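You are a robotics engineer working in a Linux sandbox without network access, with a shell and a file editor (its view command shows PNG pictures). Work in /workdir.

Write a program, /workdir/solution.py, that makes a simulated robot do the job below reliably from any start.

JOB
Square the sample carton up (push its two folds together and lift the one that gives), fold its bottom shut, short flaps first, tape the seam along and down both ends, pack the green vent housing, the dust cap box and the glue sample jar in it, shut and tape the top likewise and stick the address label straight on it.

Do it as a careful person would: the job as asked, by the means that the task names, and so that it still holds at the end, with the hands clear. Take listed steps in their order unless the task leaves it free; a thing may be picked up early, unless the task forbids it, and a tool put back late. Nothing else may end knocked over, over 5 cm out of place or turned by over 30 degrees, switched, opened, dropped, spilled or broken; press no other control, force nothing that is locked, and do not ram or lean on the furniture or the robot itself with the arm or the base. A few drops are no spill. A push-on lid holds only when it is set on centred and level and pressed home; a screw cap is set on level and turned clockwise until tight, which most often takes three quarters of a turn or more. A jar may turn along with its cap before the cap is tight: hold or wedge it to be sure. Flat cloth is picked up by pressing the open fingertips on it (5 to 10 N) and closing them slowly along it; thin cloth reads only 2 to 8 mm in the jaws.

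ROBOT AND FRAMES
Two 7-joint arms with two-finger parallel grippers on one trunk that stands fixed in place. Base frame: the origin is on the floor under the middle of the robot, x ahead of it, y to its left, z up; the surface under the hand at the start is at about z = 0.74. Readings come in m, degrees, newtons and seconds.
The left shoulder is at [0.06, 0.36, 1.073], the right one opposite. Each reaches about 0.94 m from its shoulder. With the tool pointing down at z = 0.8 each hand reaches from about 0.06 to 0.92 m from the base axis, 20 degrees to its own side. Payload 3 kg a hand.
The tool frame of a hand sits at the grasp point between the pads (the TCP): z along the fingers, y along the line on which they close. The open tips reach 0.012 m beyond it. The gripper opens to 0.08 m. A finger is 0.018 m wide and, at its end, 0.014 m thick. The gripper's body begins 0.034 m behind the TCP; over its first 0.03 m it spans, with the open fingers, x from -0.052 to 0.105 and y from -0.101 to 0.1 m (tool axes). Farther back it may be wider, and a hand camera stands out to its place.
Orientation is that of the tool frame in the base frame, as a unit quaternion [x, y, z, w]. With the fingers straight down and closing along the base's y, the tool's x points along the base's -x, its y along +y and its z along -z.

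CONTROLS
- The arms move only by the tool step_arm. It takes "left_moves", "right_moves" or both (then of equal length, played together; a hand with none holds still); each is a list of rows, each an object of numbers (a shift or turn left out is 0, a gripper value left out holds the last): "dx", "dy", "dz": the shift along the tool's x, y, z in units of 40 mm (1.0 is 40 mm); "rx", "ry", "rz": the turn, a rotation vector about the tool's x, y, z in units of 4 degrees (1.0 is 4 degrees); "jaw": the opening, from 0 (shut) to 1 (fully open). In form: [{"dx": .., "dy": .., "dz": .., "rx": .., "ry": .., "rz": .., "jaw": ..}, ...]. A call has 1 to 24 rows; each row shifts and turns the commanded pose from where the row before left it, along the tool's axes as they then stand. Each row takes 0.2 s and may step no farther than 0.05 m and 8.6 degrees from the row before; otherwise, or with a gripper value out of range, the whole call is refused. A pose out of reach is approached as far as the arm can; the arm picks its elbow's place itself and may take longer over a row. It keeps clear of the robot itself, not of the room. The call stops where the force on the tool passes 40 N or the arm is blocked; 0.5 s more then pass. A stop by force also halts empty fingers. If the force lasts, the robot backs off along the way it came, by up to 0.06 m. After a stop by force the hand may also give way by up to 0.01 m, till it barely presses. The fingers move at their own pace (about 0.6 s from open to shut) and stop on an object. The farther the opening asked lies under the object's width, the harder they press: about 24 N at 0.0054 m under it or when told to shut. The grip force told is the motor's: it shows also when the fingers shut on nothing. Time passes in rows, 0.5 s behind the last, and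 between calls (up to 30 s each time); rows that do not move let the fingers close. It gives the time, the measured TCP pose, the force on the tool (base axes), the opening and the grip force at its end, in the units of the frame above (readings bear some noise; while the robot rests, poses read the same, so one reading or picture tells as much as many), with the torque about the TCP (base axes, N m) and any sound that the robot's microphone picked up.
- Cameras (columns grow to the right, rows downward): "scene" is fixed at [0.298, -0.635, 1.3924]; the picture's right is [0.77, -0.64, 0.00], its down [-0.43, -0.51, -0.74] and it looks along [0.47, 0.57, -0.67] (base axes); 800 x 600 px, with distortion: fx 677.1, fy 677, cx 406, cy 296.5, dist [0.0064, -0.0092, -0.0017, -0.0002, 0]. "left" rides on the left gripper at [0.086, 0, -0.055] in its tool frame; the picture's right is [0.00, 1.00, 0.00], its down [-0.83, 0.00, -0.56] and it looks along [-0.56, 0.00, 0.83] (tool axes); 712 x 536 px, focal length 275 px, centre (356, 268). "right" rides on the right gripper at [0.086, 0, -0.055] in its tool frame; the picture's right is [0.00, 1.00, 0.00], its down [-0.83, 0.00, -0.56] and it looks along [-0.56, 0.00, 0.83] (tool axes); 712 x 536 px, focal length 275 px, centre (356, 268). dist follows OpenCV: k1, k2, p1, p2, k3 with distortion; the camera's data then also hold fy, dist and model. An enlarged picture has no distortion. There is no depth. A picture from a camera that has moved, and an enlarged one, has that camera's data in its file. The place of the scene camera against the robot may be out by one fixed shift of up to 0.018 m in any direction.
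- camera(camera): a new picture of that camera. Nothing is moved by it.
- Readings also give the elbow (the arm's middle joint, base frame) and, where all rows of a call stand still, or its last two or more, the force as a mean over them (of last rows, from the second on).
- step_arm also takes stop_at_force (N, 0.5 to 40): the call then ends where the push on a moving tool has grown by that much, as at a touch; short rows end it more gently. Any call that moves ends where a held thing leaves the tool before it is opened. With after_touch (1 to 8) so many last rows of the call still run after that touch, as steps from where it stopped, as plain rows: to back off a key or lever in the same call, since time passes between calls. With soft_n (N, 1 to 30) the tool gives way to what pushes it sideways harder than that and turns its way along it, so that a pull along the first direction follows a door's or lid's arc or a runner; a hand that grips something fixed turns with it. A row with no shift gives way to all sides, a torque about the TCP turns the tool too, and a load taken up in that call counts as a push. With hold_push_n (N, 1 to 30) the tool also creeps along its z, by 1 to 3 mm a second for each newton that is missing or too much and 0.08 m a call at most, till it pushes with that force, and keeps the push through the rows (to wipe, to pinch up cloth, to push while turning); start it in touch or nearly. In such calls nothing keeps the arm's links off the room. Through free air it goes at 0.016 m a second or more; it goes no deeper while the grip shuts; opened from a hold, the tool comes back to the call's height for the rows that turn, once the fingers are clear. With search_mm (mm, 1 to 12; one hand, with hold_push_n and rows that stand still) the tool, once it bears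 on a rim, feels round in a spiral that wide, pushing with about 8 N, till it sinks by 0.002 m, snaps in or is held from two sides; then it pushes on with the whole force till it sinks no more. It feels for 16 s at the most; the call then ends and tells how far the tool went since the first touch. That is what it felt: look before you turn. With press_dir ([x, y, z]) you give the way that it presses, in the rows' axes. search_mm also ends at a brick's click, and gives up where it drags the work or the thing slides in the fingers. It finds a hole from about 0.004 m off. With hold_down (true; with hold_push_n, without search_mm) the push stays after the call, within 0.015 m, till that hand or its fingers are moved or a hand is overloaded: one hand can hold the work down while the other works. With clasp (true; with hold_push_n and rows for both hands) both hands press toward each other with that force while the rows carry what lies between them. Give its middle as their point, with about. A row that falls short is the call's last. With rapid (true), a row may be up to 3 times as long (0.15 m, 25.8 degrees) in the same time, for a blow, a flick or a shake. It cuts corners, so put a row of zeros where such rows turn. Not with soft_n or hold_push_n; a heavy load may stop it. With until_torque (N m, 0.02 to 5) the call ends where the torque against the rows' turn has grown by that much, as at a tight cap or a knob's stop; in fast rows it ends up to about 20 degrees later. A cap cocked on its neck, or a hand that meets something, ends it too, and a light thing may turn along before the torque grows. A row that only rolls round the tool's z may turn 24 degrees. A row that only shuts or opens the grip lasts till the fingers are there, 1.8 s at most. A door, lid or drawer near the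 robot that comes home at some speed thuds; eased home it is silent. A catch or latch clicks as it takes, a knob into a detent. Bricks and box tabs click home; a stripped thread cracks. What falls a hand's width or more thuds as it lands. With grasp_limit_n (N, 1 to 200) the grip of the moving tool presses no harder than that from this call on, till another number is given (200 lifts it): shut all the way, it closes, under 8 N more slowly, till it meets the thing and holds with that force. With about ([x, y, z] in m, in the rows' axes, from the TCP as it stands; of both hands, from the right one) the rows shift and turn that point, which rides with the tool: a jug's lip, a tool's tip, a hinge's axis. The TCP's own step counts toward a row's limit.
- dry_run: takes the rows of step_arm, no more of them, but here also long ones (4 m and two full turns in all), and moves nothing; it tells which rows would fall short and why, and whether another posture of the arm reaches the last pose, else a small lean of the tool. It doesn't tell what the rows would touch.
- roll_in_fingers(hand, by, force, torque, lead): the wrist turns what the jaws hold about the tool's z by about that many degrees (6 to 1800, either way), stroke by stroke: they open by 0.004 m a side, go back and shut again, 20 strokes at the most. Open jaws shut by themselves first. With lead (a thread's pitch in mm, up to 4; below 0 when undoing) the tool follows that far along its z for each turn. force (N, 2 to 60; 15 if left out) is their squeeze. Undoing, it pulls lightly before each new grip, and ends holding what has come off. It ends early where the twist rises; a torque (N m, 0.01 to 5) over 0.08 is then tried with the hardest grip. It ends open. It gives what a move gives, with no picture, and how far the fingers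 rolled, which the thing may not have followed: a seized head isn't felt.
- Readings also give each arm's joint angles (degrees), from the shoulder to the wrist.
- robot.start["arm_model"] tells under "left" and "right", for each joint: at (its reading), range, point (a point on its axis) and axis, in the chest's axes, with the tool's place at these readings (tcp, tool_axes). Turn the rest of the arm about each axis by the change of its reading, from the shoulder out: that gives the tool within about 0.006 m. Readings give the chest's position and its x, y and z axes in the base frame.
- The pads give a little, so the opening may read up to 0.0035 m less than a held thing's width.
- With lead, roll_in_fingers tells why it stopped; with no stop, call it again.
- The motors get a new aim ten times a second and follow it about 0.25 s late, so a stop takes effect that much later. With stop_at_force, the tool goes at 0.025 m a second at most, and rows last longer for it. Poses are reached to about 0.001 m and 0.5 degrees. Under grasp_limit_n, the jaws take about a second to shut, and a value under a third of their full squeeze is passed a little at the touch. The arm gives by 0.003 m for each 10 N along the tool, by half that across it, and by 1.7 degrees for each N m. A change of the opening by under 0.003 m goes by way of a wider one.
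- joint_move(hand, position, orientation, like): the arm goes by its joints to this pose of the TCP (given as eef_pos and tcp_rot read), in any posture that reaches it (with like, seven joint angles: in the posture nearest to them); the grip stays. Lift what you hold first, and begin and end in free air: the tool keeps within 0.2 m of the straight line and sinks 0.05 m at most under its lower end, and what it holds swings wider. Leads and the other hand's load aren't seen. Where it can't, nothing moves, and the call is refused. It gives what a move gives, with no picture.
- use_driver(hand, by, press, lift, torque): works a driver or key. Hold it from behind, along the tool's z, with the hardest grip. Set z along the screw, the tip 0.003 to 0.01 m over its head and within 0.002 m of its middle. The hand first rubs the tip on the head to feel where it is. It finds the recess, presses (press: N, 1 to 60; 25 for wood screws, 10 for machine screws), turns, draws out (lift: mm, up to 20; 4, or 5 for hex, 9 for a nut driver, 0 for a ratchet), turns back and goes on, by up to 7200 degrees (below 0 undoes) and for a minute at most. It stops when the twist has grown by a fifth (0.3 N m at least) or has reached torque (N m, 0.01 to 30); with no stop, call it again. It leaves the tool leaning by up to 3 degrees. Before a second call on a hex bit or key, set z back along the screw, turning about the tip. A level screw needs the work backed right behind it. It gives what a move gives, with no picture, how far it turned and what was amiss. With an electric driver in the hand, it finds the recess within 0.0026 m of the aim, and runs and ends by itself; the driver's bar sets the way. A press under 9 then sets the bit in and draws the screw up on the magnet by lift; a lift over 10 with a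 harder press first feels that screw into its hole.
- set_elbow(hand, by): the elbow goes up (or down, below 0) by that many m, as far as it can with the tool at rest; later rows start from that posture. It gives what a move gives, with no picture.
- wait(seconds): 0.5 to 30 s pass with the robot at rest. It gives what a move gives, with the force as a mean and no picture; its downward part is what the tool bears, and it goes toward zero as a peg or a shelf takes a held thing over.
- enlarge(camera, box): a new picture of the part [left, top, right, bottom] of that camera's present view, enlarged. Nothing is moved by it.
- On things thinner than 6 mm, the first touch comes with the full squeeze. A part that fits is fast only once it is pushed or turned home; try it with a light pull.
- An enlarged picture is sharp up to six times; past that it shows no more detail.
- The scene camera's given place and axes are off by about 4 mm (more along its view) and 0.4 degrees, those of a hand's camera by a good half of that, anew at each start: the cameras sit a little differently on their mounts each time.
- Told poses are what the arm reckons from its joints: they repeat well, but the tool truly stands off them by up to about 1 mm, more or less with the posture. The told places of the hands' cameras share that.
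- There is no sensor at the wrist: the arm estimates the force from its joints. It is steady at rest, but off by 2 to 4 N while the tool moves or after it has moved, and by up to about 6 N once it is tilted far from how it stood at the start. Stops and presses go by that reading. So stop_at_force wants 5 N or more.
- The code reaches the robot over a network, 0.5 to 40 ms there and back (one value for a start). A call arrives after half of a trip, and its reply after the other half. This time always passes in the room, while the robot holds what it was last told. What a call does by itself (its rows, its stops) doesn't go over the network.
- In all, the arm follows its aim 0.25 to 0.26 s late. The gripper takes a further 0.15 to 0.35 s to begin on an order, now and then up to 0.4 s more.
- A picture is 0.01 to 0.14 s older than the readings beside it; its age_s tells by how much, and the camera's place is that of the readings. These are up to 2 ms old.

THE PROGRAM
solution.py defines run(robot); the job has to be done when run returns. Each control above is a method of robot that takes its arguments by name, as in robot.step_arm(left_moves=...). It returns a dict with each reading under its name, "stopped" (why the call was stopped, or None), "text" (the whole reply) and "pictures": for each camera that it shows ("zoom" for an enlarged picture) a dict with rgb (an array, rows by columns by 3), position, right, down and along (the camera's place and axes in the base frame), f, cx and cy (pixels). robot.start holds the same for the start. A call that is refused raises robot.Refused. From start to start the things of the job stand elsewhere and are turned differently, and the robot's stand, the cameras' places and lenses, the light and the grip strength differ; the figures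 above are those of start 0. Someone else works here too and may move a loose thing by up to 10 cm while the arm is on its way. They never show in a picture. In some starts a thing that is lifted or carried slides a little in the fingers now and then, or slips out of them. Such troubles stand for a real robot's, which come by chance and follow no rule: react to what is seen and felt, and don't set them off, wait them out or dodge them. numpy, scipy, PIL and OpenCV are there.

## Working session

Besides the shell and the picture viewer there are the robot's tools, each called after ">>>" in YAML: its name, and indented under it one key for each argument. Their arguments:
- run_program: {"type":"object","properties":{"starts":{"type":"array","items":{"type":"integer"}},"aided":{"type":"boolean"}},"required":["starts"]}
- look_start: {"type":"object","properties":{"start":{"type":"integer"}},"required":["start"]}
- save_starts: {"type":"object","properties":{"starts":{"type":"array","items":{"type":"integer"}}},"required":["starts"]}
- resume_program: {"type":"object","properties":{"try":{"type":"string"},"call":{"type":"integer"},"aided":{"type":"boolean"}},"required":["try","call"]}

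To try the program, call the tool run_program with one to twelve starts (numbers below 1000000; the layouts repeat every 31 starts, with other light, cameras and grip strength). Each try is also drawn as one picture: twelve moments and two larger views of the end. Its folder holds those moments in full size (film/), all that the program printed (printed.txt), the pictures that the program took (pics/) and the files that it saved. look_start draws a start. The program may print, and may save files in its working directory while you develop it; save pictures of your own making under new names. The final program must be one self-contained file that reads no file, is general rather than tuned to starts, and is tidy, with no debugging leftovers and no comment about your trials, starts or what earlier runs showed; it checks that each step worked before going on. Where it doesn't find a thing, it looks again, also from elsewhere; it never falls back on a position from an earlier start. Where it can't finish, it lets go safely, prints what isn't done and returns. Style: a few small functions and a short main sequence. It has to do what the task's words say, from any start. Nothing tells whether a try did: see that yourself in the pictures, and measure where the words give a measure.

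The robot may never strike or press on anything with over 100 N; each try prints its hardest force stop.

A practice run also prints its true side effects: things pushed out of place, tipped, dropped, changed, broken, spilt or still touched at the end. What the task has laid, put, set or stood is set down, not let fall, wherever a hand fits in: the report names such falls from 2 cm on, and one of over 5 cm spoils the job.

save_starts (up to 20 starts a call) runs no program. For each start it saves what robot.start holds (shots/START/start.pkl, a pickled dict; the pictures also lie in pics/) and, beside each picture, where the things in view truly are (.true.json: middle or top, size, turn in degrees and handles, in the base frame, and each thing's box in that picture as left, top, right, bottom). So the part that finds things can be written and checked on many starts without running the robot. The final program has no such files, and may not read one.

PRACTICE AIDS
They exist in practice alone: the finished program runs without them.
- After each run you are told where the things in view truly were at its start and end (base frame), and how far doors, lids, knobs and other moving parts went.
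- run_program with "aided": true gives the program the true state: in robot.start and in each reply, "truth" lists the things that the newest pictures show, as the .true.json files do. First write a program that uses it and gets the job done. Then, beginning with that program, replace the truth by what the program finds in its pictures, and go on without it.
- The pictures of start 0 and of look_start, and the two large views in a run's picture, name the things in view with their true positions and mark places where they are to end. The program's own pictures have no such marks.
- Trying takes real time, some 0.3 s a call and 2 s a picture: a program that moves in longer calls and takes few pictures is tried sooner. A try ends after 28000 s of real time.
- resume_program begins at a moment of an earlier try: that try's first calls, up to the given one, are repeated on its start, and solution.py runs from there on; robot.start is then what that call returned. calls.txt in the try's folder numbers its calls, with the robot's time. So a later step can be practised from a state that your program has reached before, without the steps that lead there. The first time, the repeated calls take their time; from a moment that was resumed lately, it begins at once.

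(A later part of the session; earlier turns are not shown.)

>>> run_program:
  starts: [151,152,153,154,155,156,157,158,159,160]
  aided: true

```text
start 151: the program ran to its end; ended at 753 s after 327 calls; force stops 0; side effects: none; picture: runs/079_start151/film.png
truly, at the start (base frame, m): sample carton middle [0.727, -0.139, 0.742], turned -76.0 degrees; green vent housing middle [0.62, 0.228, 0.755], turned -23.0 degrees; sample carton inside top [0.684, -0.15, 0.823], turned -76.0 degrees; dust cap box middle [0.791, 0.248, 0.758], turned -162.0 degrees; glue sample jar middle [0.744, 0.099, 0.762], turned -59.0 degrees; address label middle [0.868, 0.117, 0.815], turned -95.0 degrees; sample carton left bottom flap middle [0.632, -0.121, 0.748], turned to 0.0 degrees (shut 90.0, open 0.0); sample carton front bottom flap middle [0.638, -0.161, 0.742], turned to 0.0 degrees (shut 90.0, open 0.0); sample carton back bottom flap middle [0.676, -0.316, 0.751], turned to 0.0 degrees (shut 90.0, open 0.0); sample carton left wall middle [0.717, -0.1, 0.748], turned to 2.0 degrees (shut 90.0, open 0.0); sample carton right bottom flap middle [0.69, -0.354, 0.745], turned to -0.0 degrees (shut 90.0, open 0.0); sample carton back wall middle [0.765, -0.295, 0.751], turned to 178.0 degrees (shut 90.0, open 0.0); sample carton left top flap middle [0.802, -0.08, 0.748], turned to 0.0 degrees (shut 90.0, open 0.0); sample carton right wall middle [0.775, -0.334, 0.745], turned to 2.0 degrees (shut 90.0, open 0.0); sample carton front top flap middle [0.816, -0.118, 0.742], turned to 0.0 degrees (shut 90.0, open 0.0); sample carton back top flap middle [0.854, -0.273, 0.751], turned to 0.0 degrees (shut 90.0, open 0.0)
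truly, at the end (base frame, m): sample carton middle [0.61, -0.244, 0.792], turned 158.0 degrees; address label middle [0.639, -0.127, 0.846], turned -112.0 degrees; sample carton front top flap middle [0.626, -0.206, 0.843], turned to 90.0 degrees (shut 90.0, open 0.0); red tape gun middle [0.828, -0.507, 0.769], turned 39.0 degrees
truly, parts that move: sample carton left bottom flap turns from 90 (shut) to 0 (open) degrees: 0 at the start, -7.9 to 145.5 on the way, 89.7 at the end; sample carton front bottom flap turns from 90 (shut) to 0 (open) degrees: 0 at the start, -1.3 to 90.3 on the way, 90 at the end; sample carton back bottom flap turns from 90 (shut) to 0 (open) degrees: 0 at the start, -1.3 to 90.3 on the way, 90 at the end; sample carton left wall turns from 90 (shut) to 0 (open) degrees: 2 at the start, 2 to 130.8 on the way, 89 at the end; sample carton right bottom flap turns from 90 (shut) to 0 (open) degrees: -0 at the start, -8.2 to 145.8 on the way, 89.7 at the end; sample carton back wall turns from 90 (shut) to 0 (open) degrees: 178 at the start, 49.2 to 178 on the way, 91 at the end; sample carton left top flap turns from 90 (shut) to 0 (open) degrees: 0 at the start, -7.9 to 148.9 on the way, 90 at the end; sample carton right wall turns from 90 (shut) to 0 (open) degrees: 2 at the start, 2 to 130.8 on the way, 89 at the end

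start 152: the program ran to its end; ended at 796 s after 359 calls; force stops 0; side effects: lab caps broken; picture: runs/079_start152/film.png
truly, at the start (base frame, m): sample carton middle [0.734, -0.118, 0.742], turned -114.0 degrees; green vent housing middle [0.59, 0.176, 0.755], turned -65.0 degrees; sample carton inside top [0.693, -0.1, 0.823], turned -114.0 degrees; dust cap box middle [0.773, 0.233, 0.758], turned -130.0 degrees; glue sample jar middle [0.728, 0.092, 0.762], turned 31.0 degrees; address label middle [0.891, 0.181, 0.815], turned -89.0 degrees; sample carton back bottom flap middle [0.585, -0.226, 0.751], turned to 0.0 degrees (shut 90.0, open 0.0); sample carton back wall middle [0.668, -0.264, 0.751], turned to 178.0 degrees (shut 90.0, open 0.0); sample carton front bottom flap middle [0.65, -0.08, 0.742], turned to 0.0 degrees (shut 90.0, open 0.0); sample carton left bottom flap middle [0.67, -0.045, 0.748], turned to 0.0 degrees (shut 90.0, open 0.0); sample carton left wall middle [0.75, -0.081, 0.748], turned to 2.0 degrees (shut 90.0, open 0.0); sample carton back top flap middle [0.751, -0.301, 0.751], turned to 0.0 degrees (shut 90.0, open 0.0); sample carton front top flap middle [0.817, -0.155, 0.742], turned to 0.0 degrees (shut 90.0, open 0.0); sample carton left top flap middle [0.83, -0.117, 0.748], turned to 0.0 degrees (shut 90.0, open 0.0); red tape gun middle [0.809, -0.447, 0.769], turned 4.0 degrees; label feeder middle [0.917, 0.181, 0.777], turned -89.0 degrees
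truly, at the end (base frame, m): sample carton middle [0.615, -0.236, 0.792], turned 160.0 degrees; address label middle [0.635, -0.118, 0.845], turned -110.0 degrees; sample carton front top flap middle [0.629, -0.197, 0.843], turned to 90.2 degrees (shut 90.0, open 0.0); red tape gun middle [0.813, -0.446, 0.769], turned 6.0 degrees
truly, parts that move: sample carton back bottom flap turns from 90 (shut) to 0 (open) degrees: 0 at the start, 0 to 90.3 on the way, 90 at the end; sample carton back wall turns from 90 (shut) to 0 (open) degrees: 178 at the start, 49.4 to 178 on the way, 90.3 at the end; sample carton front bottom flap turns from 90 (shut) to 0 (open) degrees: 0 at the start, 0 to 90.3 on the way, 90 at the end; sample carton left bottom flap turns from 90 (shut) to 0 (open) degrees: 0 at the start, -7.7 to 145.1 on the way, 89.7 at the end; sample carton left wall turns from 90 (shut) to 0 (open) degrees: 2 at the start, 2 to 130.6 on the way, 89.7 at the end; sample carton back top flap turns from 90 (shut) to 0 (open) degrees: 0 at the start, -86.2 to 90.3 on the way, 90.3 at the end; sample carton front top flap turns from 90 (shut) to 0 (open) degrees: 0 at the start, -87 to 90.3 on the way, 90.2 at the end; sample carton left top flap turns from 90 (shut) to 0 (open) degrees: 0 at the start, -7.7 to 149.4 on the way, 90 at the end

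start 153: the program ran to its end; ended at 741 s after 325 calls; force stops 0; side effects: none; picture: runs/079_start153/film.png
truly, at the start (base frame, m): sample carton middle [0.73, -0.19, 0.742], turned -90.0 degrees; green vent housing middle [0.6, 0.033, 0.755], turned -121.0 degrees; sample carton inside top [0.685, -0.19, 0.823], turned -90.0 degrees; dust cap box middle [0.728, 0.184, 0.758], turned 125.0 degrees; glue sample jar middle [0.607, 0.162, 0.762], turned -89.0 degrees; address label middle [0.86, 0.06, 0.815], turned -90.0 degrees; sample carton back bottom flap middle [0.639, -0.35, 0.751], turned to 0.0 degrees (shut 90.0, open 0.0); sample carton right bottom flap middle [0.643, -0.39, 0.745], turned to -0.0 degrees (shut 90.0, open 0.0); sample carton front bottom flap middle [0.639, -0.19, 0.742], turned to 0.0 degrees (shut 90.0, open 0.0); sample carton left bottom flap middle [0.643, -0.15, 0.748], turned to 0.0 degrees (shut 90.0, open 0.0); sample carton back wall middle [0.73, -0.35, 0.751], turned to 178.0 degrees (shut 90.0, open 0.0); sample carton right wall middle [0.73, -0.39, 0.745], turned to 2.0 degrees (shut 90.0, open 0.0); sample carton left wall middle [0.73, -0.15, 0.748], turned to 2.0 degrees (shut 90.0, open 0.0); sample carton back top flap middle [0.821, -0.35, 0.751], turned to 0.0 degrees (shut 90.0, open 0.0); sample carton right top flap middle [0.817, -0.39, 0.745], turned to -0.0 degrees (shut 90.0, open 0.0); sample carton front top flap middle [0.821, -0.19, 0.742], turned to 0.0 degrees (shut 90.0, open 0.0)
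truly, at the end (base frame, m): sample carton middle [0.617, -0.238, 0.792], turned 159.0 degrees; address label middle [0.635, -0.118, 0.845], turned -110.0 degrees; red tape gun middle [0.764, -0.613, 0.769], turned 13.0 degrees; sample carton front top flap middle [0.631, -0.2, 0.843], turned to 90.1 degrees (shut 90.0, open 0.0)
truly, parts that move: sample carton back bottom flap turns from 90 (shut) to 0 (open) degrees: 0 at the start, -0.5 to 90.3 on the way, 90 at the end; sample carton right bottom flap turns from 90 (shut) to 0 (open) degrees: -0 at the start, -7.7 to 148.4 on the way, 89.7 at the end; sample carton front bottom flap turns from 90 (shut) to 0 (open) degrees: 0 at the start, -0.4 to 90.3 on the way, 90 at the end; sample carton left bottom flap turns from 90 (shut) to 0 (open) degrees: 0 at the start, -7.5 to 144.5 on the way, 89.7 at the end; sample carton back wall turns from 90 (shut) to 0 (open) degrees: 178 at the start, 49 to 178 on the way, 90.5 at the end; sample carton right wall turns from 90 (shut) to 0 (open) degrees: 2 at the start, 2 to 131 on the way, 89.5 at the end; sample carton left wall turns from 90 (shut) to 0 (open) degrees: 2 at the start, 2 to 131 on the way, 89.5 at the end; sample carton back top flap turns from 90 (shut) to 0 (open) degrees: 0 at the start, -86.8 to 90.3 on the way, 90.3 at the end

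start 154: the program ran to its end; ended at 531 s after 249 calls; force stops 0; side effects: lab caps was dropped, not set down; dust cap box was let fall 14 cm into its place; picture: runs/079_start154/film.png
truly, at the start (base frame, m): sample carton middle [0.716, -0.231, 0.742], turned -75.0 degrees; green vent housing middle [0.597, 0.045, 0.755], turned 101.0 degrees; sample carton inside top [0.673, -0.243, 0.823], turned -75.0 degrees; dust cap box middle [0.623, 0.172, 0.758], turned -31.0 degrees; glue sample jar middle [0.641, -0.059, 0.762], turned 84.0 degrees; address label middle [0.885, 0.101, 0.815], turned -79.0 degrees; sample carton back bottom flap middle [0.668, -0.409, 0.751], turned to 0.0 degrees (shut 90.0, open 0.0); sample carton right bottom flap middle [0.682, -0.447, 0.745], turned to -0.0 degrees (shut 90.0, open 0.0); sample carton front bottom flap middle [0.627, -0.255, 0.742], turned to 0.0 degrees (shut 90.0, open 0.0); sample carton left bottom flap middle [0.621, -0.215, 0.748], turned to 0.0 degrees (shut 90.0, open 0.0); sample carton back wall middle [0.757, -0.386, 0.751], turned to 178.0 degrees (shut 90.0, open 0.0); sample carton right wall middle [0.767, -0.425, 0.745], turned to 2.0 degrees (shut 90.0, open 0.0); sample carton left wall middle [0.705, -0.192, 0.748], turned to 2.0 degrees (shut 90.0, open 0.0); sample carton back top flap middle [0.845, -0.362, 0.751], turned to 0.0 degrees (shut 90.0, open 0.0); sample carton right top flap middle [0.851, -0.402, 0.745], turned to -0.0 degrees (shut 90.0, open 0.0); sample carton front top flap middle [0.804, -0.208, 0.742], turned to 0.0 degrees (shut 90.0, open 0.0)
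truly, at the end (base frame, m): sample carton middle [0.62, -0.23, 0.792], turned 166.0 degrees; green vent housing middle [0.559, -0.141, 0.762], turned -102.0 degrees; sample carton inside top [0.64, -0.151, 0.748], turned 166.0 degrees; dust cap box middle [0.62, 0.151, 0.758], turned -53.0 degrees; glue sample jar middle [0.748, 0.278, 0.762], turned 107.0 degrees; address label middle [0.885, 0.101, 0.815], turned -79.0 degrees; sample carton front top flap middle [0.612, -0.261, 0.869], turned to -50.8 degrees (shut 90.0, open 0.0); red tape gun middle [0.742, -0.64, 0.769], turned 4.0 degrees
truly, parts that move: sample carton back bottom flap turns from 90 (shut) to 0 (open) degrees: 0 at the start, 0 to 90.3 on the way, 90.1 at the end; sample carton right bottom flap turns from 90 (shut) to 0 (open) degrees: -0 at the start, -8.1 to 146.8 on the way, 89.8 at the end; sample carton front bottom flap turns from 90 (shut) to 0 (open) degrees: 0 at the start, 0 to 90.3 on the way, 90.1 at the end; sample carton left bottom flap turns from 90 (shut) to 0 (open) degrees: 0 at the start, -7.7 to 145.4 on the way, 89.8 at the end; sample carton back wall turns from 90 (shut) to 0 (open) degrees: 178 at the start, 48.8 to 178 on the way, 91.3 at the end; sample carton right wall turns from 90 (shut) to 0 (open) degrees: 2 at the start, 2 to 131.2 on the way, 88.7 at the end; sample carton left wall turns from 90 (shut) to 0 (open) degrees: 2 at the start, 2 to 131.2 on the way, 88.7 at the end; sample carton back top flap turns from 90 (shut) to 0 (open) degrees: 0 at the start, -87 to 1.6 on the way, -50 at the end
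Trouble: stopped in row 11 (left hand): the held thing left the tool; the commanded pose is now the measured one.
Trouble: a pose is out of reach.
Trouble: a pose is out of reach.
Trouble: a pose is out of reach.
Stopped: put in does not work. Not done: pack the goods, fold the top, tape the top, stick the label on.

start 155: the program ran to its end; ended at 837 s after 408 calls; force stops 0; side effects: none; picture: runs/079_start155/film.png
truly, at the start (base frame, m): sample carton middle [0.687, -0.116, 0.742], turned -81.0 degrees; green vent housing middle [0.735, 0.187, 0.755], turned 8.0 degrees; sample carton inside top [0.643, -0.123, 0.823], turned -81.0 degrees; dust cap box middle [0.666, 0.298, 0.758], turned 162.0 degrees; glue sample jar middle [0.674, 0.067, 0.762], turned 147.0 degrees; address label middle [0.888, 0.16, 0.815], turned -77.0 degrees; sample carton back bottom flap middle [0.621, -0.288, 0.751], turned to 0.0 degrees (shut 90.0, open 0.0); sample carton front bottom flap middle [0.596, -0.13, 0.742], turned to 0.0 degrees (shut 90.0, open 0.0); sample carton right bottom flap middle [0.631, -0.327, 0.745], turned to -0.0 degrees (shut 90.0, open 0.0); sample carton left bottom flap middle [0.594, -0.09, 0.748], turned to 0.0 degrees (shut 90.0, open 0.0); sample carton back wall middle [0.712, -0.274, 0.751], turned to 178.0 degrees (shut 90.0, open 0.0); sample carton right wall middle [0.718, -0.314, 0.745], turned to 2.0 degrees (shut 90.0, open 0.0); sample carton left wall middle [0.68, -0.076, 0.748], turned to 2.0 degrees (shut 90.0, open 0.0); label feeder middle [0.914, 0.166, 0.777], turned -77.0 degrees; sample carton back top flap middle [0.802, -0.26, 0.751], turned to 0.0 degrees (shut 90.0, open 0.0);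 sample carton front top flap middle [0.777, -0.102, 0.742], turned to 0.0 degrees (shut 90.0, open 0.0)
truly, at the end (base frame, m): sample carton middle [0.569, -0.209, 0.792], turned 138.0 degrees; dust cap box middle [0.646, -0.137, 0.762], turned -131.0 degrees; glue sample jar middle [0.588, -0.187, 0.766], turned -105.0 degrees; address label middle [0.888, 0.16, 0.815], turned -77.0 degrees; sample carton front top flap middle [0.59, -0.185, 0.867], turned to 53.3 degrees (shut 90.0, open 0.0)
truly, parts that move: sample carton back bottom flap turns from 90 (shut) to 0 (open) degrees: 0 at the start, 0 to 90.3 on the way, 90 at the end; sample carton front bottom flap turns from 90 (shut) to 0 (open) degrees: 0 at the start, 0 to 90.3 on the way, 90 at the end; sample carton right bottom flap turns from 90 (shut) to 0 (open) degrees: -0 at the start, -7.7 to 148.5 on the way, 89.7 at the end; sample carton left bottom flap turns from 90 (shut) to 0 (open) degrees: 0 at the start, -8.6 to 144.7 on the way, 89.7 at the end; sample carton back wall turns from 90 (shut) to 0 (open) degrees: 178 at the start, 48.8 to 178 on the way, 91 at the end; sample carton right wall turns from 90 (shut) to 0 (open) degrees: 2 at the start, 2 to 131.2 on the way, 89 at the end; sample carton left wall turns from 90 (shut) to 0 (open) degrees: 2 at the start, 2 to 131.2 on the way, 89 at the end; sample carton back top flap turns from 90 (shut) to 0 (open) degrees: 0 at the start, -86.7 to 90.3 on the way, 53.1 at the end
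Trouble: stopped in row 8 (left hand): the held thing left the tool; the commanded pose is now the measured one.
Trouble: stopped in row 11 (left hand): the held thing left the tool; the commanded pose is now the measured one.
Trouble: the tape gun has slipped out of the fingers.
Trouble: a pose is out of reach.
Trouble: a pose is out of reach.
Trouble: a pose is out of reach.
Stopped: tape seam does not work. Not done: tape the top, stick the label on.

start 156: the program ran to its end; ended at 756 s after 335 calls; force stops 0; side effects: none; picture: runs/079_start156/film.png
truly, at the start (base frame, m): sample carton middle [0.685, -0.221, 0.742], turned -98.0 degrees; green vent housing middle [0.614, -0.007, 0.755], turned 123.0 degrees; sample carton inside top [0.641, -0.214, 0.823], turned -98.0 degrees; dust cap box middle [0.693, 0.135, 0.758], turned -78.0 degrees; glue sample jar middle [0.745, -0.044, 0.762], turned 81.0 degrees; address label middle [0.889, 0.071, 0.815], turned -102.0 degrees; sample carton back bottom flap middle [0.573, -0.366, 0.751], turned to 0.0 degrees (shut 90.0, open 0.0); sample carton front bottom flap middle [0.595, -0.208, 0.742], turned to 0.0 degrees (shut 90.0, open 0.0); sample carton left bottom flap middle [0.604, -0.169, 0.748], turned to 0.0 degrees (shut 90.0, open 0.0); sample carton back wall middle [0.663, -0.379, 0.751], turned to 178.0 degrees (shut 90.0, open 0.0); sample carton left wall middle [0.691, -0.181, 0.748], turned to 2.0 degrees (shut 90.0, open 0.0); sample carton back top flap middle [0.753, -0.392, 0.751], turned to 0.0 degrees (shut 90.0, open 0.0); sample carton front top flap middle [0.776, -0.233, 0.742], turned to 0.0 degrees (shut 90.0, open 0.0); sample carton left top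 flap middle [0.777, -0.193, 0.748], turned to 0.0 degrees (shut 90.0, open 0.0)
truly, at the end (base frame, m): sample carton middle [0.615, -0.235, 0.792], turned 160.0 degrees; address label middle [0.634, -0.119, 0.845], turned -110.0 degrees; red tape gun middle [0.749, -0.645, 0.769], turned 18.0 degrees; sample carton front top flap middle [0.629, -0.197, 0.843], turned to 90.2 degrees (shut 90.0, open 0.0)
truly, parts that move: sample carton back bottom flap turns from 90 (shut) to 0 (open) degrees: 0 at the start, 0 to 90.3 on the way, 90 at the end; sample carton front bottom flap turns from 90 (shut) to 0 (open) degrees: 0 at the start, 0 to 90.3 on the way, 90 at the end; sample carton left bottom flap turns from 90 (shut) to 0 (open) degrees: 0 at the start, -7.5 to 146.9 on the way, 89.7 at the end; sample carton back wall turns from 90 (shut) to 0 (open) degrees: 178 at the start, 49 to 178 on the way, 90.3 at the end; sample carton left wall turns from 90 (shut) to 0 (open) degrees: 2 at the start, 2 to 131 on the way, 89.7 at the end; sample carton back top flap turns from 90 (shut) to 0 (open) degrees: 0 at the start, -87.8 to 90.3 on the way, 90.3 at the end; sample carton front top flap turns from 90 (shut) to 0 (open) degrees: 0 at the start, -87.5 to 90.3 on the way, 90.2 at the end; sample carton left top flap turns from 90 (shut) to 0 (open) degrees: 0 at the start, -7.4 to 150.3 on the way, 90.6 at the end

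start 157: the program ran to its end; ended at 767 s after 339 calls; force stops 0; side effects: none; picture: runs/079_start157/film.png
truly, at the start (base frame, m): sample carton middle [0.677, -0.231, 0.742], turned -64.0 degrees; green vent housing middle [0.605, 0.016, 0.755], turned 62.0 degrees; sample carton inside top [0.637, -0.251, 0.823], turned -64.0 degrees; dust cap box middle [0.684, 0.141, 0.758], turned 8.0 degrees; glue sample jar middle [0.706, -0.003, 0.762], turned 80.0 degrees; address label middle [0.891, -0.01, 0.815], turned -57.0 degrees; sample carton left bottom flap middle [0.581, -0.234, 0.748], turned to 0.0 degrees (shut 90.0, open 0.0); sample carton front bottom flap middle [0.595, -0.272, 0.742], turned to 0.0 degrees (shut 90.0, open 0.0); sample carton left wall middle [0.659, -0.195, 0.748], turned to 2.0 degrees (shut 90.0, open 0.0); sample carton back bottom flap middle [0.666, -0.415, 0.751], turned to 0.0 degrees (shut 90.0, open 0.0); sample carton left top flap middle [0.737, -0.156, 0.748], turned to 0.0 degrees (shut 90.0, open 0.0); sample carton right bottom flap middle [0.687, -0.449, 0.745], turned to -0.0 degrees (shut 90.0, open 0.0); sample carton back wall middle [0.748, -0.374, 0.751], turned to 178.0 degrees (shut 90.0, open 0.0); sample carton front top flap middle [0.759, -0.191, 0.742], turned to 0.0 degrees (shut 90.0, open 0.0)
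truly, at the end (base frame, m): sample carton middle [0.614, -0.237, 0.792], turned 159.0 degrees; address label middle [0.638, -0.12, 0.845], turned -110.0 degrees; sample carton front top flap middle [0.628, -0.199, 0.843], turned to 90.2 degrees (shut 90.0, open 0.0)
truly, parts that move: sample carton left bottom flap turns from 90 (shut) to 0 (open) degrees: 0 at the start, -7.8 to 144.3 on the way, 89.7 at the end; sample carton front bottom flap turns from 90 (shut) to 0 (open) degrees: 0 at the start, 0 to 90.3 on the way, 90 at the end; sample carton left wall turns from 90 (shut) to 0 (open) degrees: 2 at the start, 2 to 131.6 on the way, 89.6 at the end; sample carton back bottom flap turns from 90 (shut) to 0 (open) degrees: 0 at the start, 0 to 90.3 on the way, 90 at the end; sample carton left top flap turns from 90 (shut) to 0 (open) degrees: 0 at the start, -8.6 to 147.6 on the way, 90 at the end; sample carton right bottom flap turns from 90 (shut) to 0 (open) degrees: -0 at the start, -7.5 to 148 on the way, 89.7 at the end; sample carton back wall turns from 90 (shut) to 0 (open) degrees: 178 at the start, 48.4 to 178 on the way, 90.4 at the end; sample carton front top flap turns from 90 (shut) to 0 (open) degrees: 0 at the start, -87.5 to 90.3 on the way, 90.2 at the end

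start 158: the program ran to its end; ended at 797 s after 350 calls; force stops 0; side effects: none; picture: runs/079_start158/film.png
truly, at the start (base frame, m): sample carton middle [0.674, -0.219, 0.742], turned -83.0 degrees; green vent housing middle [0.757, -0.021, 0.755], turned -141.0 degrees; sample carton inside top [0.629, -0.224, 0.823], turned -83.0 degrees; dust cap box middle [0.732, 0.163, 0.758], turned -107.0 degrees; glue sample jar middle [0.613, 0.22, 0.762], turned 107.0 degrees; address label middle [0.915, 0.064, 0.815], turned -96.0 degrees; sample carton back bottom flap middle [0.602, -0.388, 0.751], turned to 0.0 degrees (shut 90.0, open 0.0); sample carton front bottom flap middle [0.583, -0.23, 0.742], turned to 0.0 degrees (shut 90.0, open 0.0); sample carton left bottom flap middle [0.582, -0.189, 0.748], turned to 0.0 degrees (shut 90.0, open 0.0); sample carton back wall middle [0.692, -0.378, 0.751], turned to 178.0 degrees (shut 90.0, open 0.0); sample carton left wall middle [0.669, -0.179, 0.748], turned to 2.0 degrees (shut 90.0, open 0.0); sample carton back top flap middle [0.783, -0.367, 0.751], turned to 0.0 degrees (shut 90.0, open 0.0); sample carton front top flap middle [0.764, -0.208, 0.742], turned to 0.0 degrees (shut 90.0, open 0.0); sample carton left top flap middle [0.756, -0.169, 0.748], turned to 0.0 degrees (shut 90.0, open 0.0)
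truly, at the end (base frame, m): sample carton middle [0.612, -0.243, 0.792], turned 158.0 degrees; address label middle [0.635, -0.123, 0.845], turned -112.0 degrees; sample carton front top flap middle [0.628, -0.205, 0.843], turned to 90.0 degrees (shut 90.0, open 0.0)
truly, parts that move: sample carton back bottom flap turns from 90 (shut) to 0 (open) degrees: 0 at the start, -1.5 to 90.3 on the way, 90 at the end; sample carton front bottom flap turns from 90 (shut) to 0 (open) degrees: 0 at the start, -1.5 to 90.3 on the way, 90 at the end; sample carton left bottom flap turns from 90 (shut) to 0 (open) degrees: 0 at the start, -7.6 to 146 on the way, 89.7 at the end; sample carton back wall turns from 90 (shut) to 0 (open) degrees: 178 at the start, 49.1 to 178 on the way, 90.9 at the end; sample carton left wall turns from 90 (shut) to 0 (open) degrees: 2 at the start, 2 to 130.9 on the way, 89.1 at the end; sample carton back top flap turns from 90 (shut) to 0 (open) degrees: 0 at the start, -86 to 90.3 on the way, 90.3 at the end; sample carton front top flap turns from 90 (shut) to 0 (open) degrees: 0 at the start, -87.8 to 90.3 on the way, 90 at the end; sample carton left top flap turns from 90 (shut) to 0 (open) degrees: 0 at the start, -7.9 to 147.2 on the way, 90 at the end

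start 159: the program ran to its end; ended at 744 s after 327 calls; force stops 0; side effects: none; picture: runs/079_start159/film.png
truly, at the start (base frame, m): sample carton middle [0.73, -0.19, 0.742], turned -90.0 degrees; green vent housing middle [0.619, 0.158, 0.755], turned 58.0 degrees; sample carton inside top [0.685, -0.19, 0.823], turned -90.0 degrees; dust cap box middle [0.758, 0.193, 0.758], turned -18.0 degrees; glue sample jar middle [0.719, -0.031, 0.762], turned -55.0 degrees; address label middle [0.86, 0.06, 0.815], turned -90.0 degrees; sample carton back bottom flap middle [0.639, -0.35, 0.751], turned to 0.0 degrees (shut 90.0, open 0.0); sample carton front bottom flap middle [0.639, -0.19, 0.742], turned to 0.0 degrees (shut 90.0, open 0.0); sample carton left bottom flap middle [0.643, -0.15, 0.748], turned to 0.0 degrees (shut 90.0, open 0.0); sample carton right bottom flap middle [0.642, -0.39, 0.745], turned to -0.0 degrees (shut 90.0, open 0.0); sample carton back wall middle [0.73, -0.35, 0.751], turned to 178.0 degrees (shut 90.0, open 0.0); sample carton left wall middle [0.73, -0.15, 0.748], turned to 2.0 degrees (shut 90.0, open 0.0); sample carton right wall middle [0.73, -0.391, 0.745], turned to 2.0 degrees (shut 90.0, open 0.0); sample carton back top flap middle [0.821, -0.35, 0.751], turned to 0.0 degrees (shut 90.0, open 0.0); sample carton front top flap middle [0.821, -0.19, 0.742], turned to 0.0 degrees (shut 90.0, open 0.0); sample carton left top flap middle [0.817, -0.15, 0.748], turned to 0.0 degrees (shut 90.0, open 0.0)
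truly, at the end (base frame, m): sample carton middle [0.615, -0.241, 0.792], turned 159.0 degrees; address label middle [0.633, -0.118, 0.845], turned -111.0 degrees; red tape gun middle [0.768, -0.616, 0.769], turned 12.0 degrees; sample carton front top flap middle [0.629, -0.203, 0.843], turned to 90.1 degrees (shut 90.0, open 0.0)
truly, parts that move: sample carton back bottom flap turns from 90 (shut) to 0 (open) degrees: 0 at the start, 0 to 90.3 on the way, 90 at the end; sample carton front bottom flap turns from 90 (shut) to 0 (open) degrees: 0 at the start, 0 to 90.3 on the way, 90 at the end; sample carton left bottom flap turns from 90 (shut) to 0 (open) degrees: 0 at the start, -7.2 to 143.3 on the way, 89.7 at the end; sample carton right bottom flap turns from 90 (shut) to 0 (open) degrees: -0 at the start, -7.6 to 147.7 on the way, 89.7 at the end; sample carton back wall turns from 90 (shut) to 0 (open) degrees: 178 at the start, 48.4 to 178 on the way, 90.6 at the end; sample carton left wall turns from 90 (shut) to 0 (open) degrees: 2 at the start, 2 to 131.6 on the way, 89.4 at the end; sample carton right wall turns from 90 (shut) to 0 (open) degrees: 2 at the start, 2 to 131.6 on the way, 89.4 at the end; sample carton back top flap turns from 90 (shut) to 0 (open) degrees: 0 at the start, -86.1 to 90.3 on the way, 90.3 at the end

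start 160: the program ran to its end; ended at 743 s after 328 calls; force stops 0; side effects: none; picture: runs/079_start160/film.png
truly, at the start (base frame, m): sample carton middle [0.682, -0.164, 0.742], turned -91.0 degrees; green vent housing middle [0.62, 0.231, 0.755], turned -77.0 degrees; sample carton inside top [0.637, -0.163, 0.823], turned -91.0 degrees; dust cap box middle [0.634, 0.074, 0.758], turned -125.0 degrees; glue sample jar middle [0.737, 0.013, 0.762], turned 121.0 degrees; address label middle [0.867, 0.176, 0.815], turned -101.0 degrees; sample carton front bottom flap middle [0.591, -0.162, 0.742], turned to 0.0 degrees (shut 90.0, open 0.0); sample carton back bottom flap middle [0.587, -0.322, 0.751], turned to 0.0 degrees (shut 90.0, open 0.0); sample carton left bottom flap middle [0.595, -0.122, 0.748], turned to 0.0 degrees (shut 90.0, open 0.0); sample carton right bottom flap middle [0.59, -0.362, 0.745], turned to -0.0 degrees (shut 90.0, open 0.0); sample carton back wall middle [0.678, -0.324, 0.751], turned to 178.0 degrees (shut 90.0, open 0.0); sample carton left wall middle [0.683, -0.124, 0.748], turned to 2.0 degrees (shut 90.0, open 0.0); sample carton right wall middle [0.677, -0.364, 0.745], turned to 2.0 degrees (shut 90.0, open 0.0); sample carton front top flap middle [0.773, -0.166, 0.742], turned to 0.0 degrees (shut 90.0, open 0.0); sample carton left top flap middle [0.77, -0.126, 0.748], turned to 0.0 degrees (shut 90.0, open 0.0); sample carton back top flap middle [0.77, -0.326, 0.751], turned to 0.0 degrees (shut 90.0, open 0.0)
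truly, at the end (base frame, m): sample carton middle [0.614, -0.239, 0.792], turned 160.0 degrees; address label middle [0.635, -0.12, 0.845], turned -111.0 degrees; red tape gun middle [0.774, -0.534, 0.769], turned 32.0 degrees; sample carton front top flap middle [0.628, -0.201, 0.843], turned to 90.2 degrees (shut 90.0, open 0.0)
truly, parts that move: sample carton front bottom flap turns from 90 (shut) to 0 (open) degrees: 0 at the start, 0 to 90.3 on the way, 90 at the end; sample carton back bottom flap turns from 90 (shut) to 0 (open) degrees: 0 at the start, 0 to 90.3 on the way, 90 at the end; sample carton left bottom flap turns from 90 (shut) to 0 (open) degrees: 0 at the start, -7.6 to 146.1 on the way, 89.7 at the end; sample carton right bottom flap turns from 90 (shut) to 0 (open) degrees: -0 at the start, -8 to 150 on the way, 89.7 at the end; sample carton back wall turns from 90 (shut) to 0 (open) degrees: 178 at the start, 49.5 to 178 on the way, 90.8 at the end; sample carton left wall turns from 90 (shut) to 0 (open) degrees: 2 at the start, 2 to 130.5 on the way, 89.2 at the end; sample carton right wall turns from 90 (shut) to 0 (open) degrees: 2 at the start, 2 to 130.5 on the way, 89.2 at the end; sample carton front top flap turns from 90 (shut) to 0 (open) degrees: 0 at the start, -87.6 to 90.3 on the way, 90.2 at the end
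```

```bash
cd /workdir && mkdir -p bak/079 && cp src/*.py bak/079/; ./sm 079 | cut -c1-200
```

```text
079_start151 calls #327 grip ['41'] maxF (29, '#86hold_down') snaps ['100 tape_near_end', '284 tape_near_end'] 
    #110 see tape 99,100,100
    #162 ! 163 slide<slide_free stopped in row 19 (left hand): the force on the tool changed by as much as was asked; the commanded pose now lies on the row's line, as far along a
    #193 ! 194 lower_to<move_inside stopped in row 11 (left hand): the force on the tool changed by as much as was asked; the commanded pose now lies on the row's line, as far alo
    #197 ! 198 set_down_inside<move_inside stopped in row 9 (left hand): the force on the tool changed by as much as was asked; the commanded pose now lies on the row's line, as f
    #294 see tape 91,100,92
    #297 see carton 0.86 off -9,0,-1.7
079_start152 calls #359 grip ['45'] maxF (27, '#119hold_down') snaps ['133 tape_near_end', '316 tape_near_end'] 
    #9 see vent housing 0.79 at 612,122,115 err -8,1,0
    #16 see vent housing 0.79 at 622,100,115 err 8,1,0
    #23 see vent housing 0.79 at 622,100,115 err 8,1,0
    #196 ! 197 slide<slide_free stopped in row 19 (left hand): the force on the tool changed by as much as was asked; the commanded pose now lies on the row's line, as far along a
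    #207 ! 208 grip<pick_up heard: crack
    #231 ! 232 set_down_inside<move_inside stopped in row 10 (left hand): the force on the tool changed by as much as was asked; the commanded pose now lies on the row's line, as 
079_start153 calls #325 grip ['42'] maxF (26, '#269hold_down') snaps ['118 tape_near_end', '283 tape_near_end'] 
    #24 ! 25 set_aside<clear_work_area stopped in row 7 (left hand): the force on the tool changed by as much as was asked; the commanded pose now lies on the row's line, as far 
    #128 see tape 100,100,98
    #292 see tape 99,100,100
079_start154 calls #249 grip ['30'] maxF (29, '#110hold_down') snaps ['124 tape_near_end'] Trouble: stopped in row 11 (left hand): the held thing left the tool; the commanded pose is now the measured 
Trouble: a pose is out of reach.
Trouble: a pose is out of reach.
Trouble: a pose is out of reach.
Stopped: put in does not work. Not done: pack the goods, fold the top, tape the top, st
    #134 see tape 99,100,100
    #192 ! 193 travel<carry_in heard: thud stopped in row 11 (left hand): the held thing left the tool; the commanded pose is now the measured one
    #193 TROUBLE stopped in row 11 (left hand): the held thing left the tool; the commanded pose is now the measured one
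    #205 ! 207 travel<move_inside left hand out of reach, approached as far as the arm can: row 11 (row 11: the arm is stretched; short by 0.004 m and 0.0 degrees)
    #207 TROUBLE a pose is out of reach
    #221 ! 222 lower_to<move_inside left hand out of reach, approached as far as the arm can: row 1 (row 1: the arm is stretched; short by 0.006 m and 0.0 degrees)
    #222 TROUBLE a pose is out of reach
    #236 ! 237 lower_to<move_inside left hand out of reach, approached as far as the arm can: row 1 (row 1: joint 7 at its end (1 is at the shoulder); short by 0.005 m and 1.0 deg
    #237 TROUBLE a pose is out of reach
    #243 FAILED ['pack', 'attempt'] put in does not work
    #243 TROUBLE put in does not work
079_start155 calls #408 grip ['36'] maxF (26, '#152hold_down') snaps ['166 tape_near_end'] Trouble: stopped in row 8 (left hand): the held thing left the tool; the commanded pose is now the measured o
Trouble: stopped in row 11 (left hand): the held thing left the tool; the commanded pose is now the measured one.
Trouble: the tape gun has slipped out of the fingers.
Trouble: a pose is 
    #24 ! 25 travel<set_aside stopped in row 8 (left hand): the held thing left the tool; the commanded pose is now the measured one
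    #25 TROUBLE stopped in row 8 (left hand): the held thing left the tool; the commanded pose is now the measured one
    #39 FALLEN glue jar None at 665,60,740,3 true 663,58,762,142 tilt 0
    #47 ! 48 travel<set_aside stopped in row 11 (left hand): the held thing left the tool; the commanded pose is now the measured one
    #48 TROUBLE stopped in row 11 (left hand): the held thing left the tool; the commanded pose is now the measured one
    #62 FALLEN glue jar None at 647,63,740,1 true 645,60,762,148 tilt 0
    #76 JOINT_MOVE 77 left -12,-10,-7,131,-1,58,-63
    #175 see tape 99,100,100
    #243 ! 244 set_down_inside<move_inside stopped in row 10 (left hand): the force on the tool changed by as much as was asked; the commanded pose now lies on the row's line, as 
    #302 ! 303 straighten_gun<tape_seam stopped in row 20 (right hand): the held thing left the tool; the commanded pose is now the measured one
    #304 TROUBLE the tape gun has slipped out of the fingers
    #309 JOINT_MOVE 310 left -11,-10,-8,131,-2,58,-63
    #319 FALLEN tape gun on its side at 764,-320,740,-122 true 789,-280,789,-121 tilt 90
    #332 FALLEN tape gun None at 729,-280,740,-133 true 747,-248,769,-134 tilt 0
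079_start156 calls #335 grip ['34'] maxF (30, '#278hold_down') snaps ['125 tape_near_end', '292 tape_near_end'] 
    #206 ! 207 set_down_inside<move_inside stopped in row 10 (left hand): the force on the tool changed by as much as was asked; the commanded pose now lies on the row's line, as 
079_start157 calls #339 grip ['43'] maxF (30, '#281hold_down') snaps ['130 tape_near_end', '295 tape_near_end'] 
    #140 see tape 100,100,98
    #209 ! 210 set_down_inside<move_inside stopped in row 10 (left hand): the force on the tool changed by as much as was asked; the commanded pose now lies on the row's line, as 
    #328 JOINT_MOVE 329 left -12,-10,-7,131,-1,58,-63
079_start158 calls #350 grip ['42'] maxF (29, '#288hold_down') snaps ['120 tape_near_end', '302 tape_near_end'] 
    #135 see tape 99,100,100
    #203 ! 204 lower_to<move_inside stopped in row 11 (left hand): the force on the tool changed by as much as was asked; the commanded pose now lies on the row's line, as far alo
    #207 ! 208 set_down_inside<move_inside stopped in row 10 (left hand): the force on the tool changed by as much as was asked; the commanded pose now lies on the row's line, as 
    #317 see tape 97,100,100
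079_start159 calls #327 grip ['23'] maxF (27, '#97hold_down') snaps ['111 tape_near_end', '285 tape_near_end'] 
    #192 ! 193 set_down_inside<move_inside stopped in row 10 (left hand): the force on the tool changed by as much as was asked; the commanded pose now lies on the row's line, as 
    #202 see glue jar 0.57 at 611,244,2 err -5,5,20
    #294 see tape 99,100,100
079_start160 calls #328 grip ['42'] maxF (26, '#270hold_down') snaps ['119 tape_near_end', '284 tape_near_end'] 
    #129 see tape 99,100,100
    #199 ! 200 set_down_inside<move_inside stopped in row 10 (left hand): the force on the tool changed by as much as was asked; the commanded pose now lies on the row's line, as 
    #317 JOINT_MOVE 318 left -11,-10,-8,131,-1,58,-63
```

```bash
cd /workdir && ./fl 079_start152 1 30 '.' | cut -c1-110 | head -50; echo; ./fl 079_start152 188 232 '.' | cut -c1-110
```

```text
#1 2s travel L[668,100,1062] e-1,0,1 F-2,3,-1 o80.0
  1 see glue jar 727,93,7 err 0,2,-24 | 0.93 0.99 0.97 1.00 1.00 0.99
== clear the work area (call 5)
#6 6s travel R[520,-560,1061] e0,0,1 F0,2,2 o80.0
#7 10s travel L[592,178,851] e2,-1,0 F0,1,0 o80.0
  7 see vent housing 590,175,114 err 1,0,-0 | 1.00
#9 11s travel L[590,175,795] e-1,0,-1 F-1,1,1 o80.0
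  9 see vent housing 612,122,115 err -8,1,0 | 0.79
#11 14s travel L[604,126,948] e1,0,0 F-2,1,0 o80.0
  11 see vent housing 621,106,115 err 2,2,0 | 0.94
#13 15s travel R[521,-560,1060] e1,0,0 F1,1,0 o80.0
#14 19s travel L[620,106,850] e0,1,-1 F0,2,0 o80.0
  14 see vent housing 619,107,115 err 0,1,0 | 0.94
#16 20s travel L[620,108,797] e1,0,1 F-2,1,1 o80.0
  16 see vent housing 622,100,115 err 8,1,0 | 0.79
#18 23s travel L[612,103,948] e-1,-1,0 F-2,2,1 o80.0
  18 see vent housing 620,107,115 err 1,2,0 | 0.96
#20 24s travel R[520,-560,1060] e0,-1,0 F1,1,1 o80.0
#21 27s travel L[620,107,850] e-1,0,-1 F-1,2,1 o80.0
  21 see vent housing 619,106,115 err 1,1,0 | 0.95
#23 28s travel L[620,107,796] e1,0,0 F-2,2,0 o80.0
  23 see vent housing 622,100,115 err 8,1,0 | 0.79
#25 30s lower_to L[622,101,766] e0,0,0 F0,2,1 o80.0
#26 32s grip L[622,101,766] e0,0,0 F0,2,1 o45.2
#27 37s travel L[603,288,792] e-1,0,1 F-1,3,1 o45.2
#28 39s set_aside L[604,288,766] e0,0,0 F-2,1,0 o45.2
#29 40s grip L[604,288,766] e0,0,0 F-2,2,0 o80.0
#30 41s set_aside L[604,289,850] e-1,1,-1 F0,1,-1 o80.0
  30 see vent housing 607,300,120 err -1,1,0 | 0.93

#188 429s grip L[649,-181,766] e0,-1,-1 F-2,3,0 o32.0
#189 430s grip L[649,-181,766] e0,-1,-1 F-2,3,0 o48.0
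#190 432s grip L[649,-181,766] e0,-1,-1 F-2,3,0 o64.0
#191 432s grip L[649,-181,766] e0,-1,-1 F-2,3,0 o80.0
#192 435s put_in L[637,-180,980] e-1,-1,0 F-1,3,-1 o80.0
#193 436s travel L[663,-122,993] e-1,-1,0 F-2,1,1 o80.0
   inside vent housing at 570,-146,746,78 true 570,-148,762,78 tilt 0 rel -12,75
#195 437s travel R[520,-560,1061] e0,0,1 F0,3,1 o80.0
#196 442s travel L[772,234,838] e-2,1,0 F-2,1,0 o0.0
   ! 197 slide<slide_free stopped in row 19 (left hand): the force on the tool changed by as much as was asked
#197 446s slide L[773,233,788] e0,0,0 F-1,3,0 o0.0
#198 449s slide L[723,233,794] e0,1,-1 F0,1,0 o0.0
#199 450s slide L[723,233,864] e0,0,-1 F-1,2,-1 o80.0
#200 451s travel R[520,-560,1060] e0,0,0 F2,2,0 o80.0
  200 see dust cap box 727,234,-130 err 0,-1,-0 | 0.99
#202 452s travel R[520,-559,1061] e0,1,1 F2,1,1 o80.0
#203 458s travel L[727,234,858] e0,1,0 F-1,2,1 o80.0
  203 see dust cap box 726,233,-130 err 1,0,-0 | 0.93
#205 459s travel L[726,233,804] e0,0,1 F-2,2,1 o80.0
  205 see dust cap box 725,232,-130 err 2,-1,0 | 0.95
#207 461s lower_to L[725,233,772] e0,1,-1 F-2,1,1 o80.0
   ! 208 grip<pick_up heard: crack
#208 463s grip L[725,233,772] e0,1,-1 F-2,1,1 o44.0
#209 468s travel L[604,288,798] e0,0,0 F-1,2,0 o44.0
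#210 470s set_aside L[604,288,773] e1,-1,0 F-1,1,-1 o44.0
#211 471s grip L[604,287,773] e1,-1,0 F-1,2,-1 o80.0
#212 472s set_aside L[604,288,858] e0,1,1 F-1,2,-2 o80.0
  212 see dust cap box 602,289,-59 err -2,-2,-0 | 1.00
#214 473s travel R[520,-560,1059] e0,0,-1 F1,2,0 o80.0
#215 476s travel L[601,288,858] e-1,0,0 F-2,1,1 o80.0
  215 see dust cap box 601,288,-60 err -2,-3,-1 | 0.96
#217 478s travel L[602,288,804] e1,0,1 F-1,1,1 o80.0
  217 see dust cap box 602,287,-60 err 0,-2,-1 | 1.00
#219 480s lower_to L[602,288,772] e0,1,-1 F-2,1,0 o80.0
#220 482s grip L[602,288,772] e0,1,-1 F-2,1,0 o43.5
#221 487s travel L[712,28,949] e-1,1,-1 F-2,4,-1 o43.5
#222 490s carry_in L[642,-170,861] e0,-1,1 F-1,2,0 o43.5
#223 491s set_down_inside L[648,-171,818] e0,-1,1 F-1,3,0 o43.5
#224 493s set_down_inside L[647,-171,778] e0,-1,0 F-2,3,0 o43.5
#225 494s grip L[647,-171,777] e-1,-1,0 F-2,3,1 o66.5
#226 496s set_down_inside L[647,-171,825] e-1,-1,0 F-1,2,-2 o66.5
#227 497s travel L[636,-202,825] e0,0,0 F-2,3,0 o74.5
#228 500s lower_to L[636,-202,779] e0,0,0 F0,2,1 o74.5
#229 502s grip L[636,-202,779] e0,0,0 F0,2,1 o43.2
#230 502s move_inside L[636,-202,789] e0,0,0 F-1,2,-1 o43.2
#231 504s set_down_inside L[647,-170,817] e0,0,0 F-2,3,-1 o43.2
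   ! 232 set_down_inside<move_inside stopped in row 10 (left hand): the force on the tool changed by as much a
#232 506s set_down_inside L[647,-171,779] e0,0,0 F-2,2,2 o43.2
```

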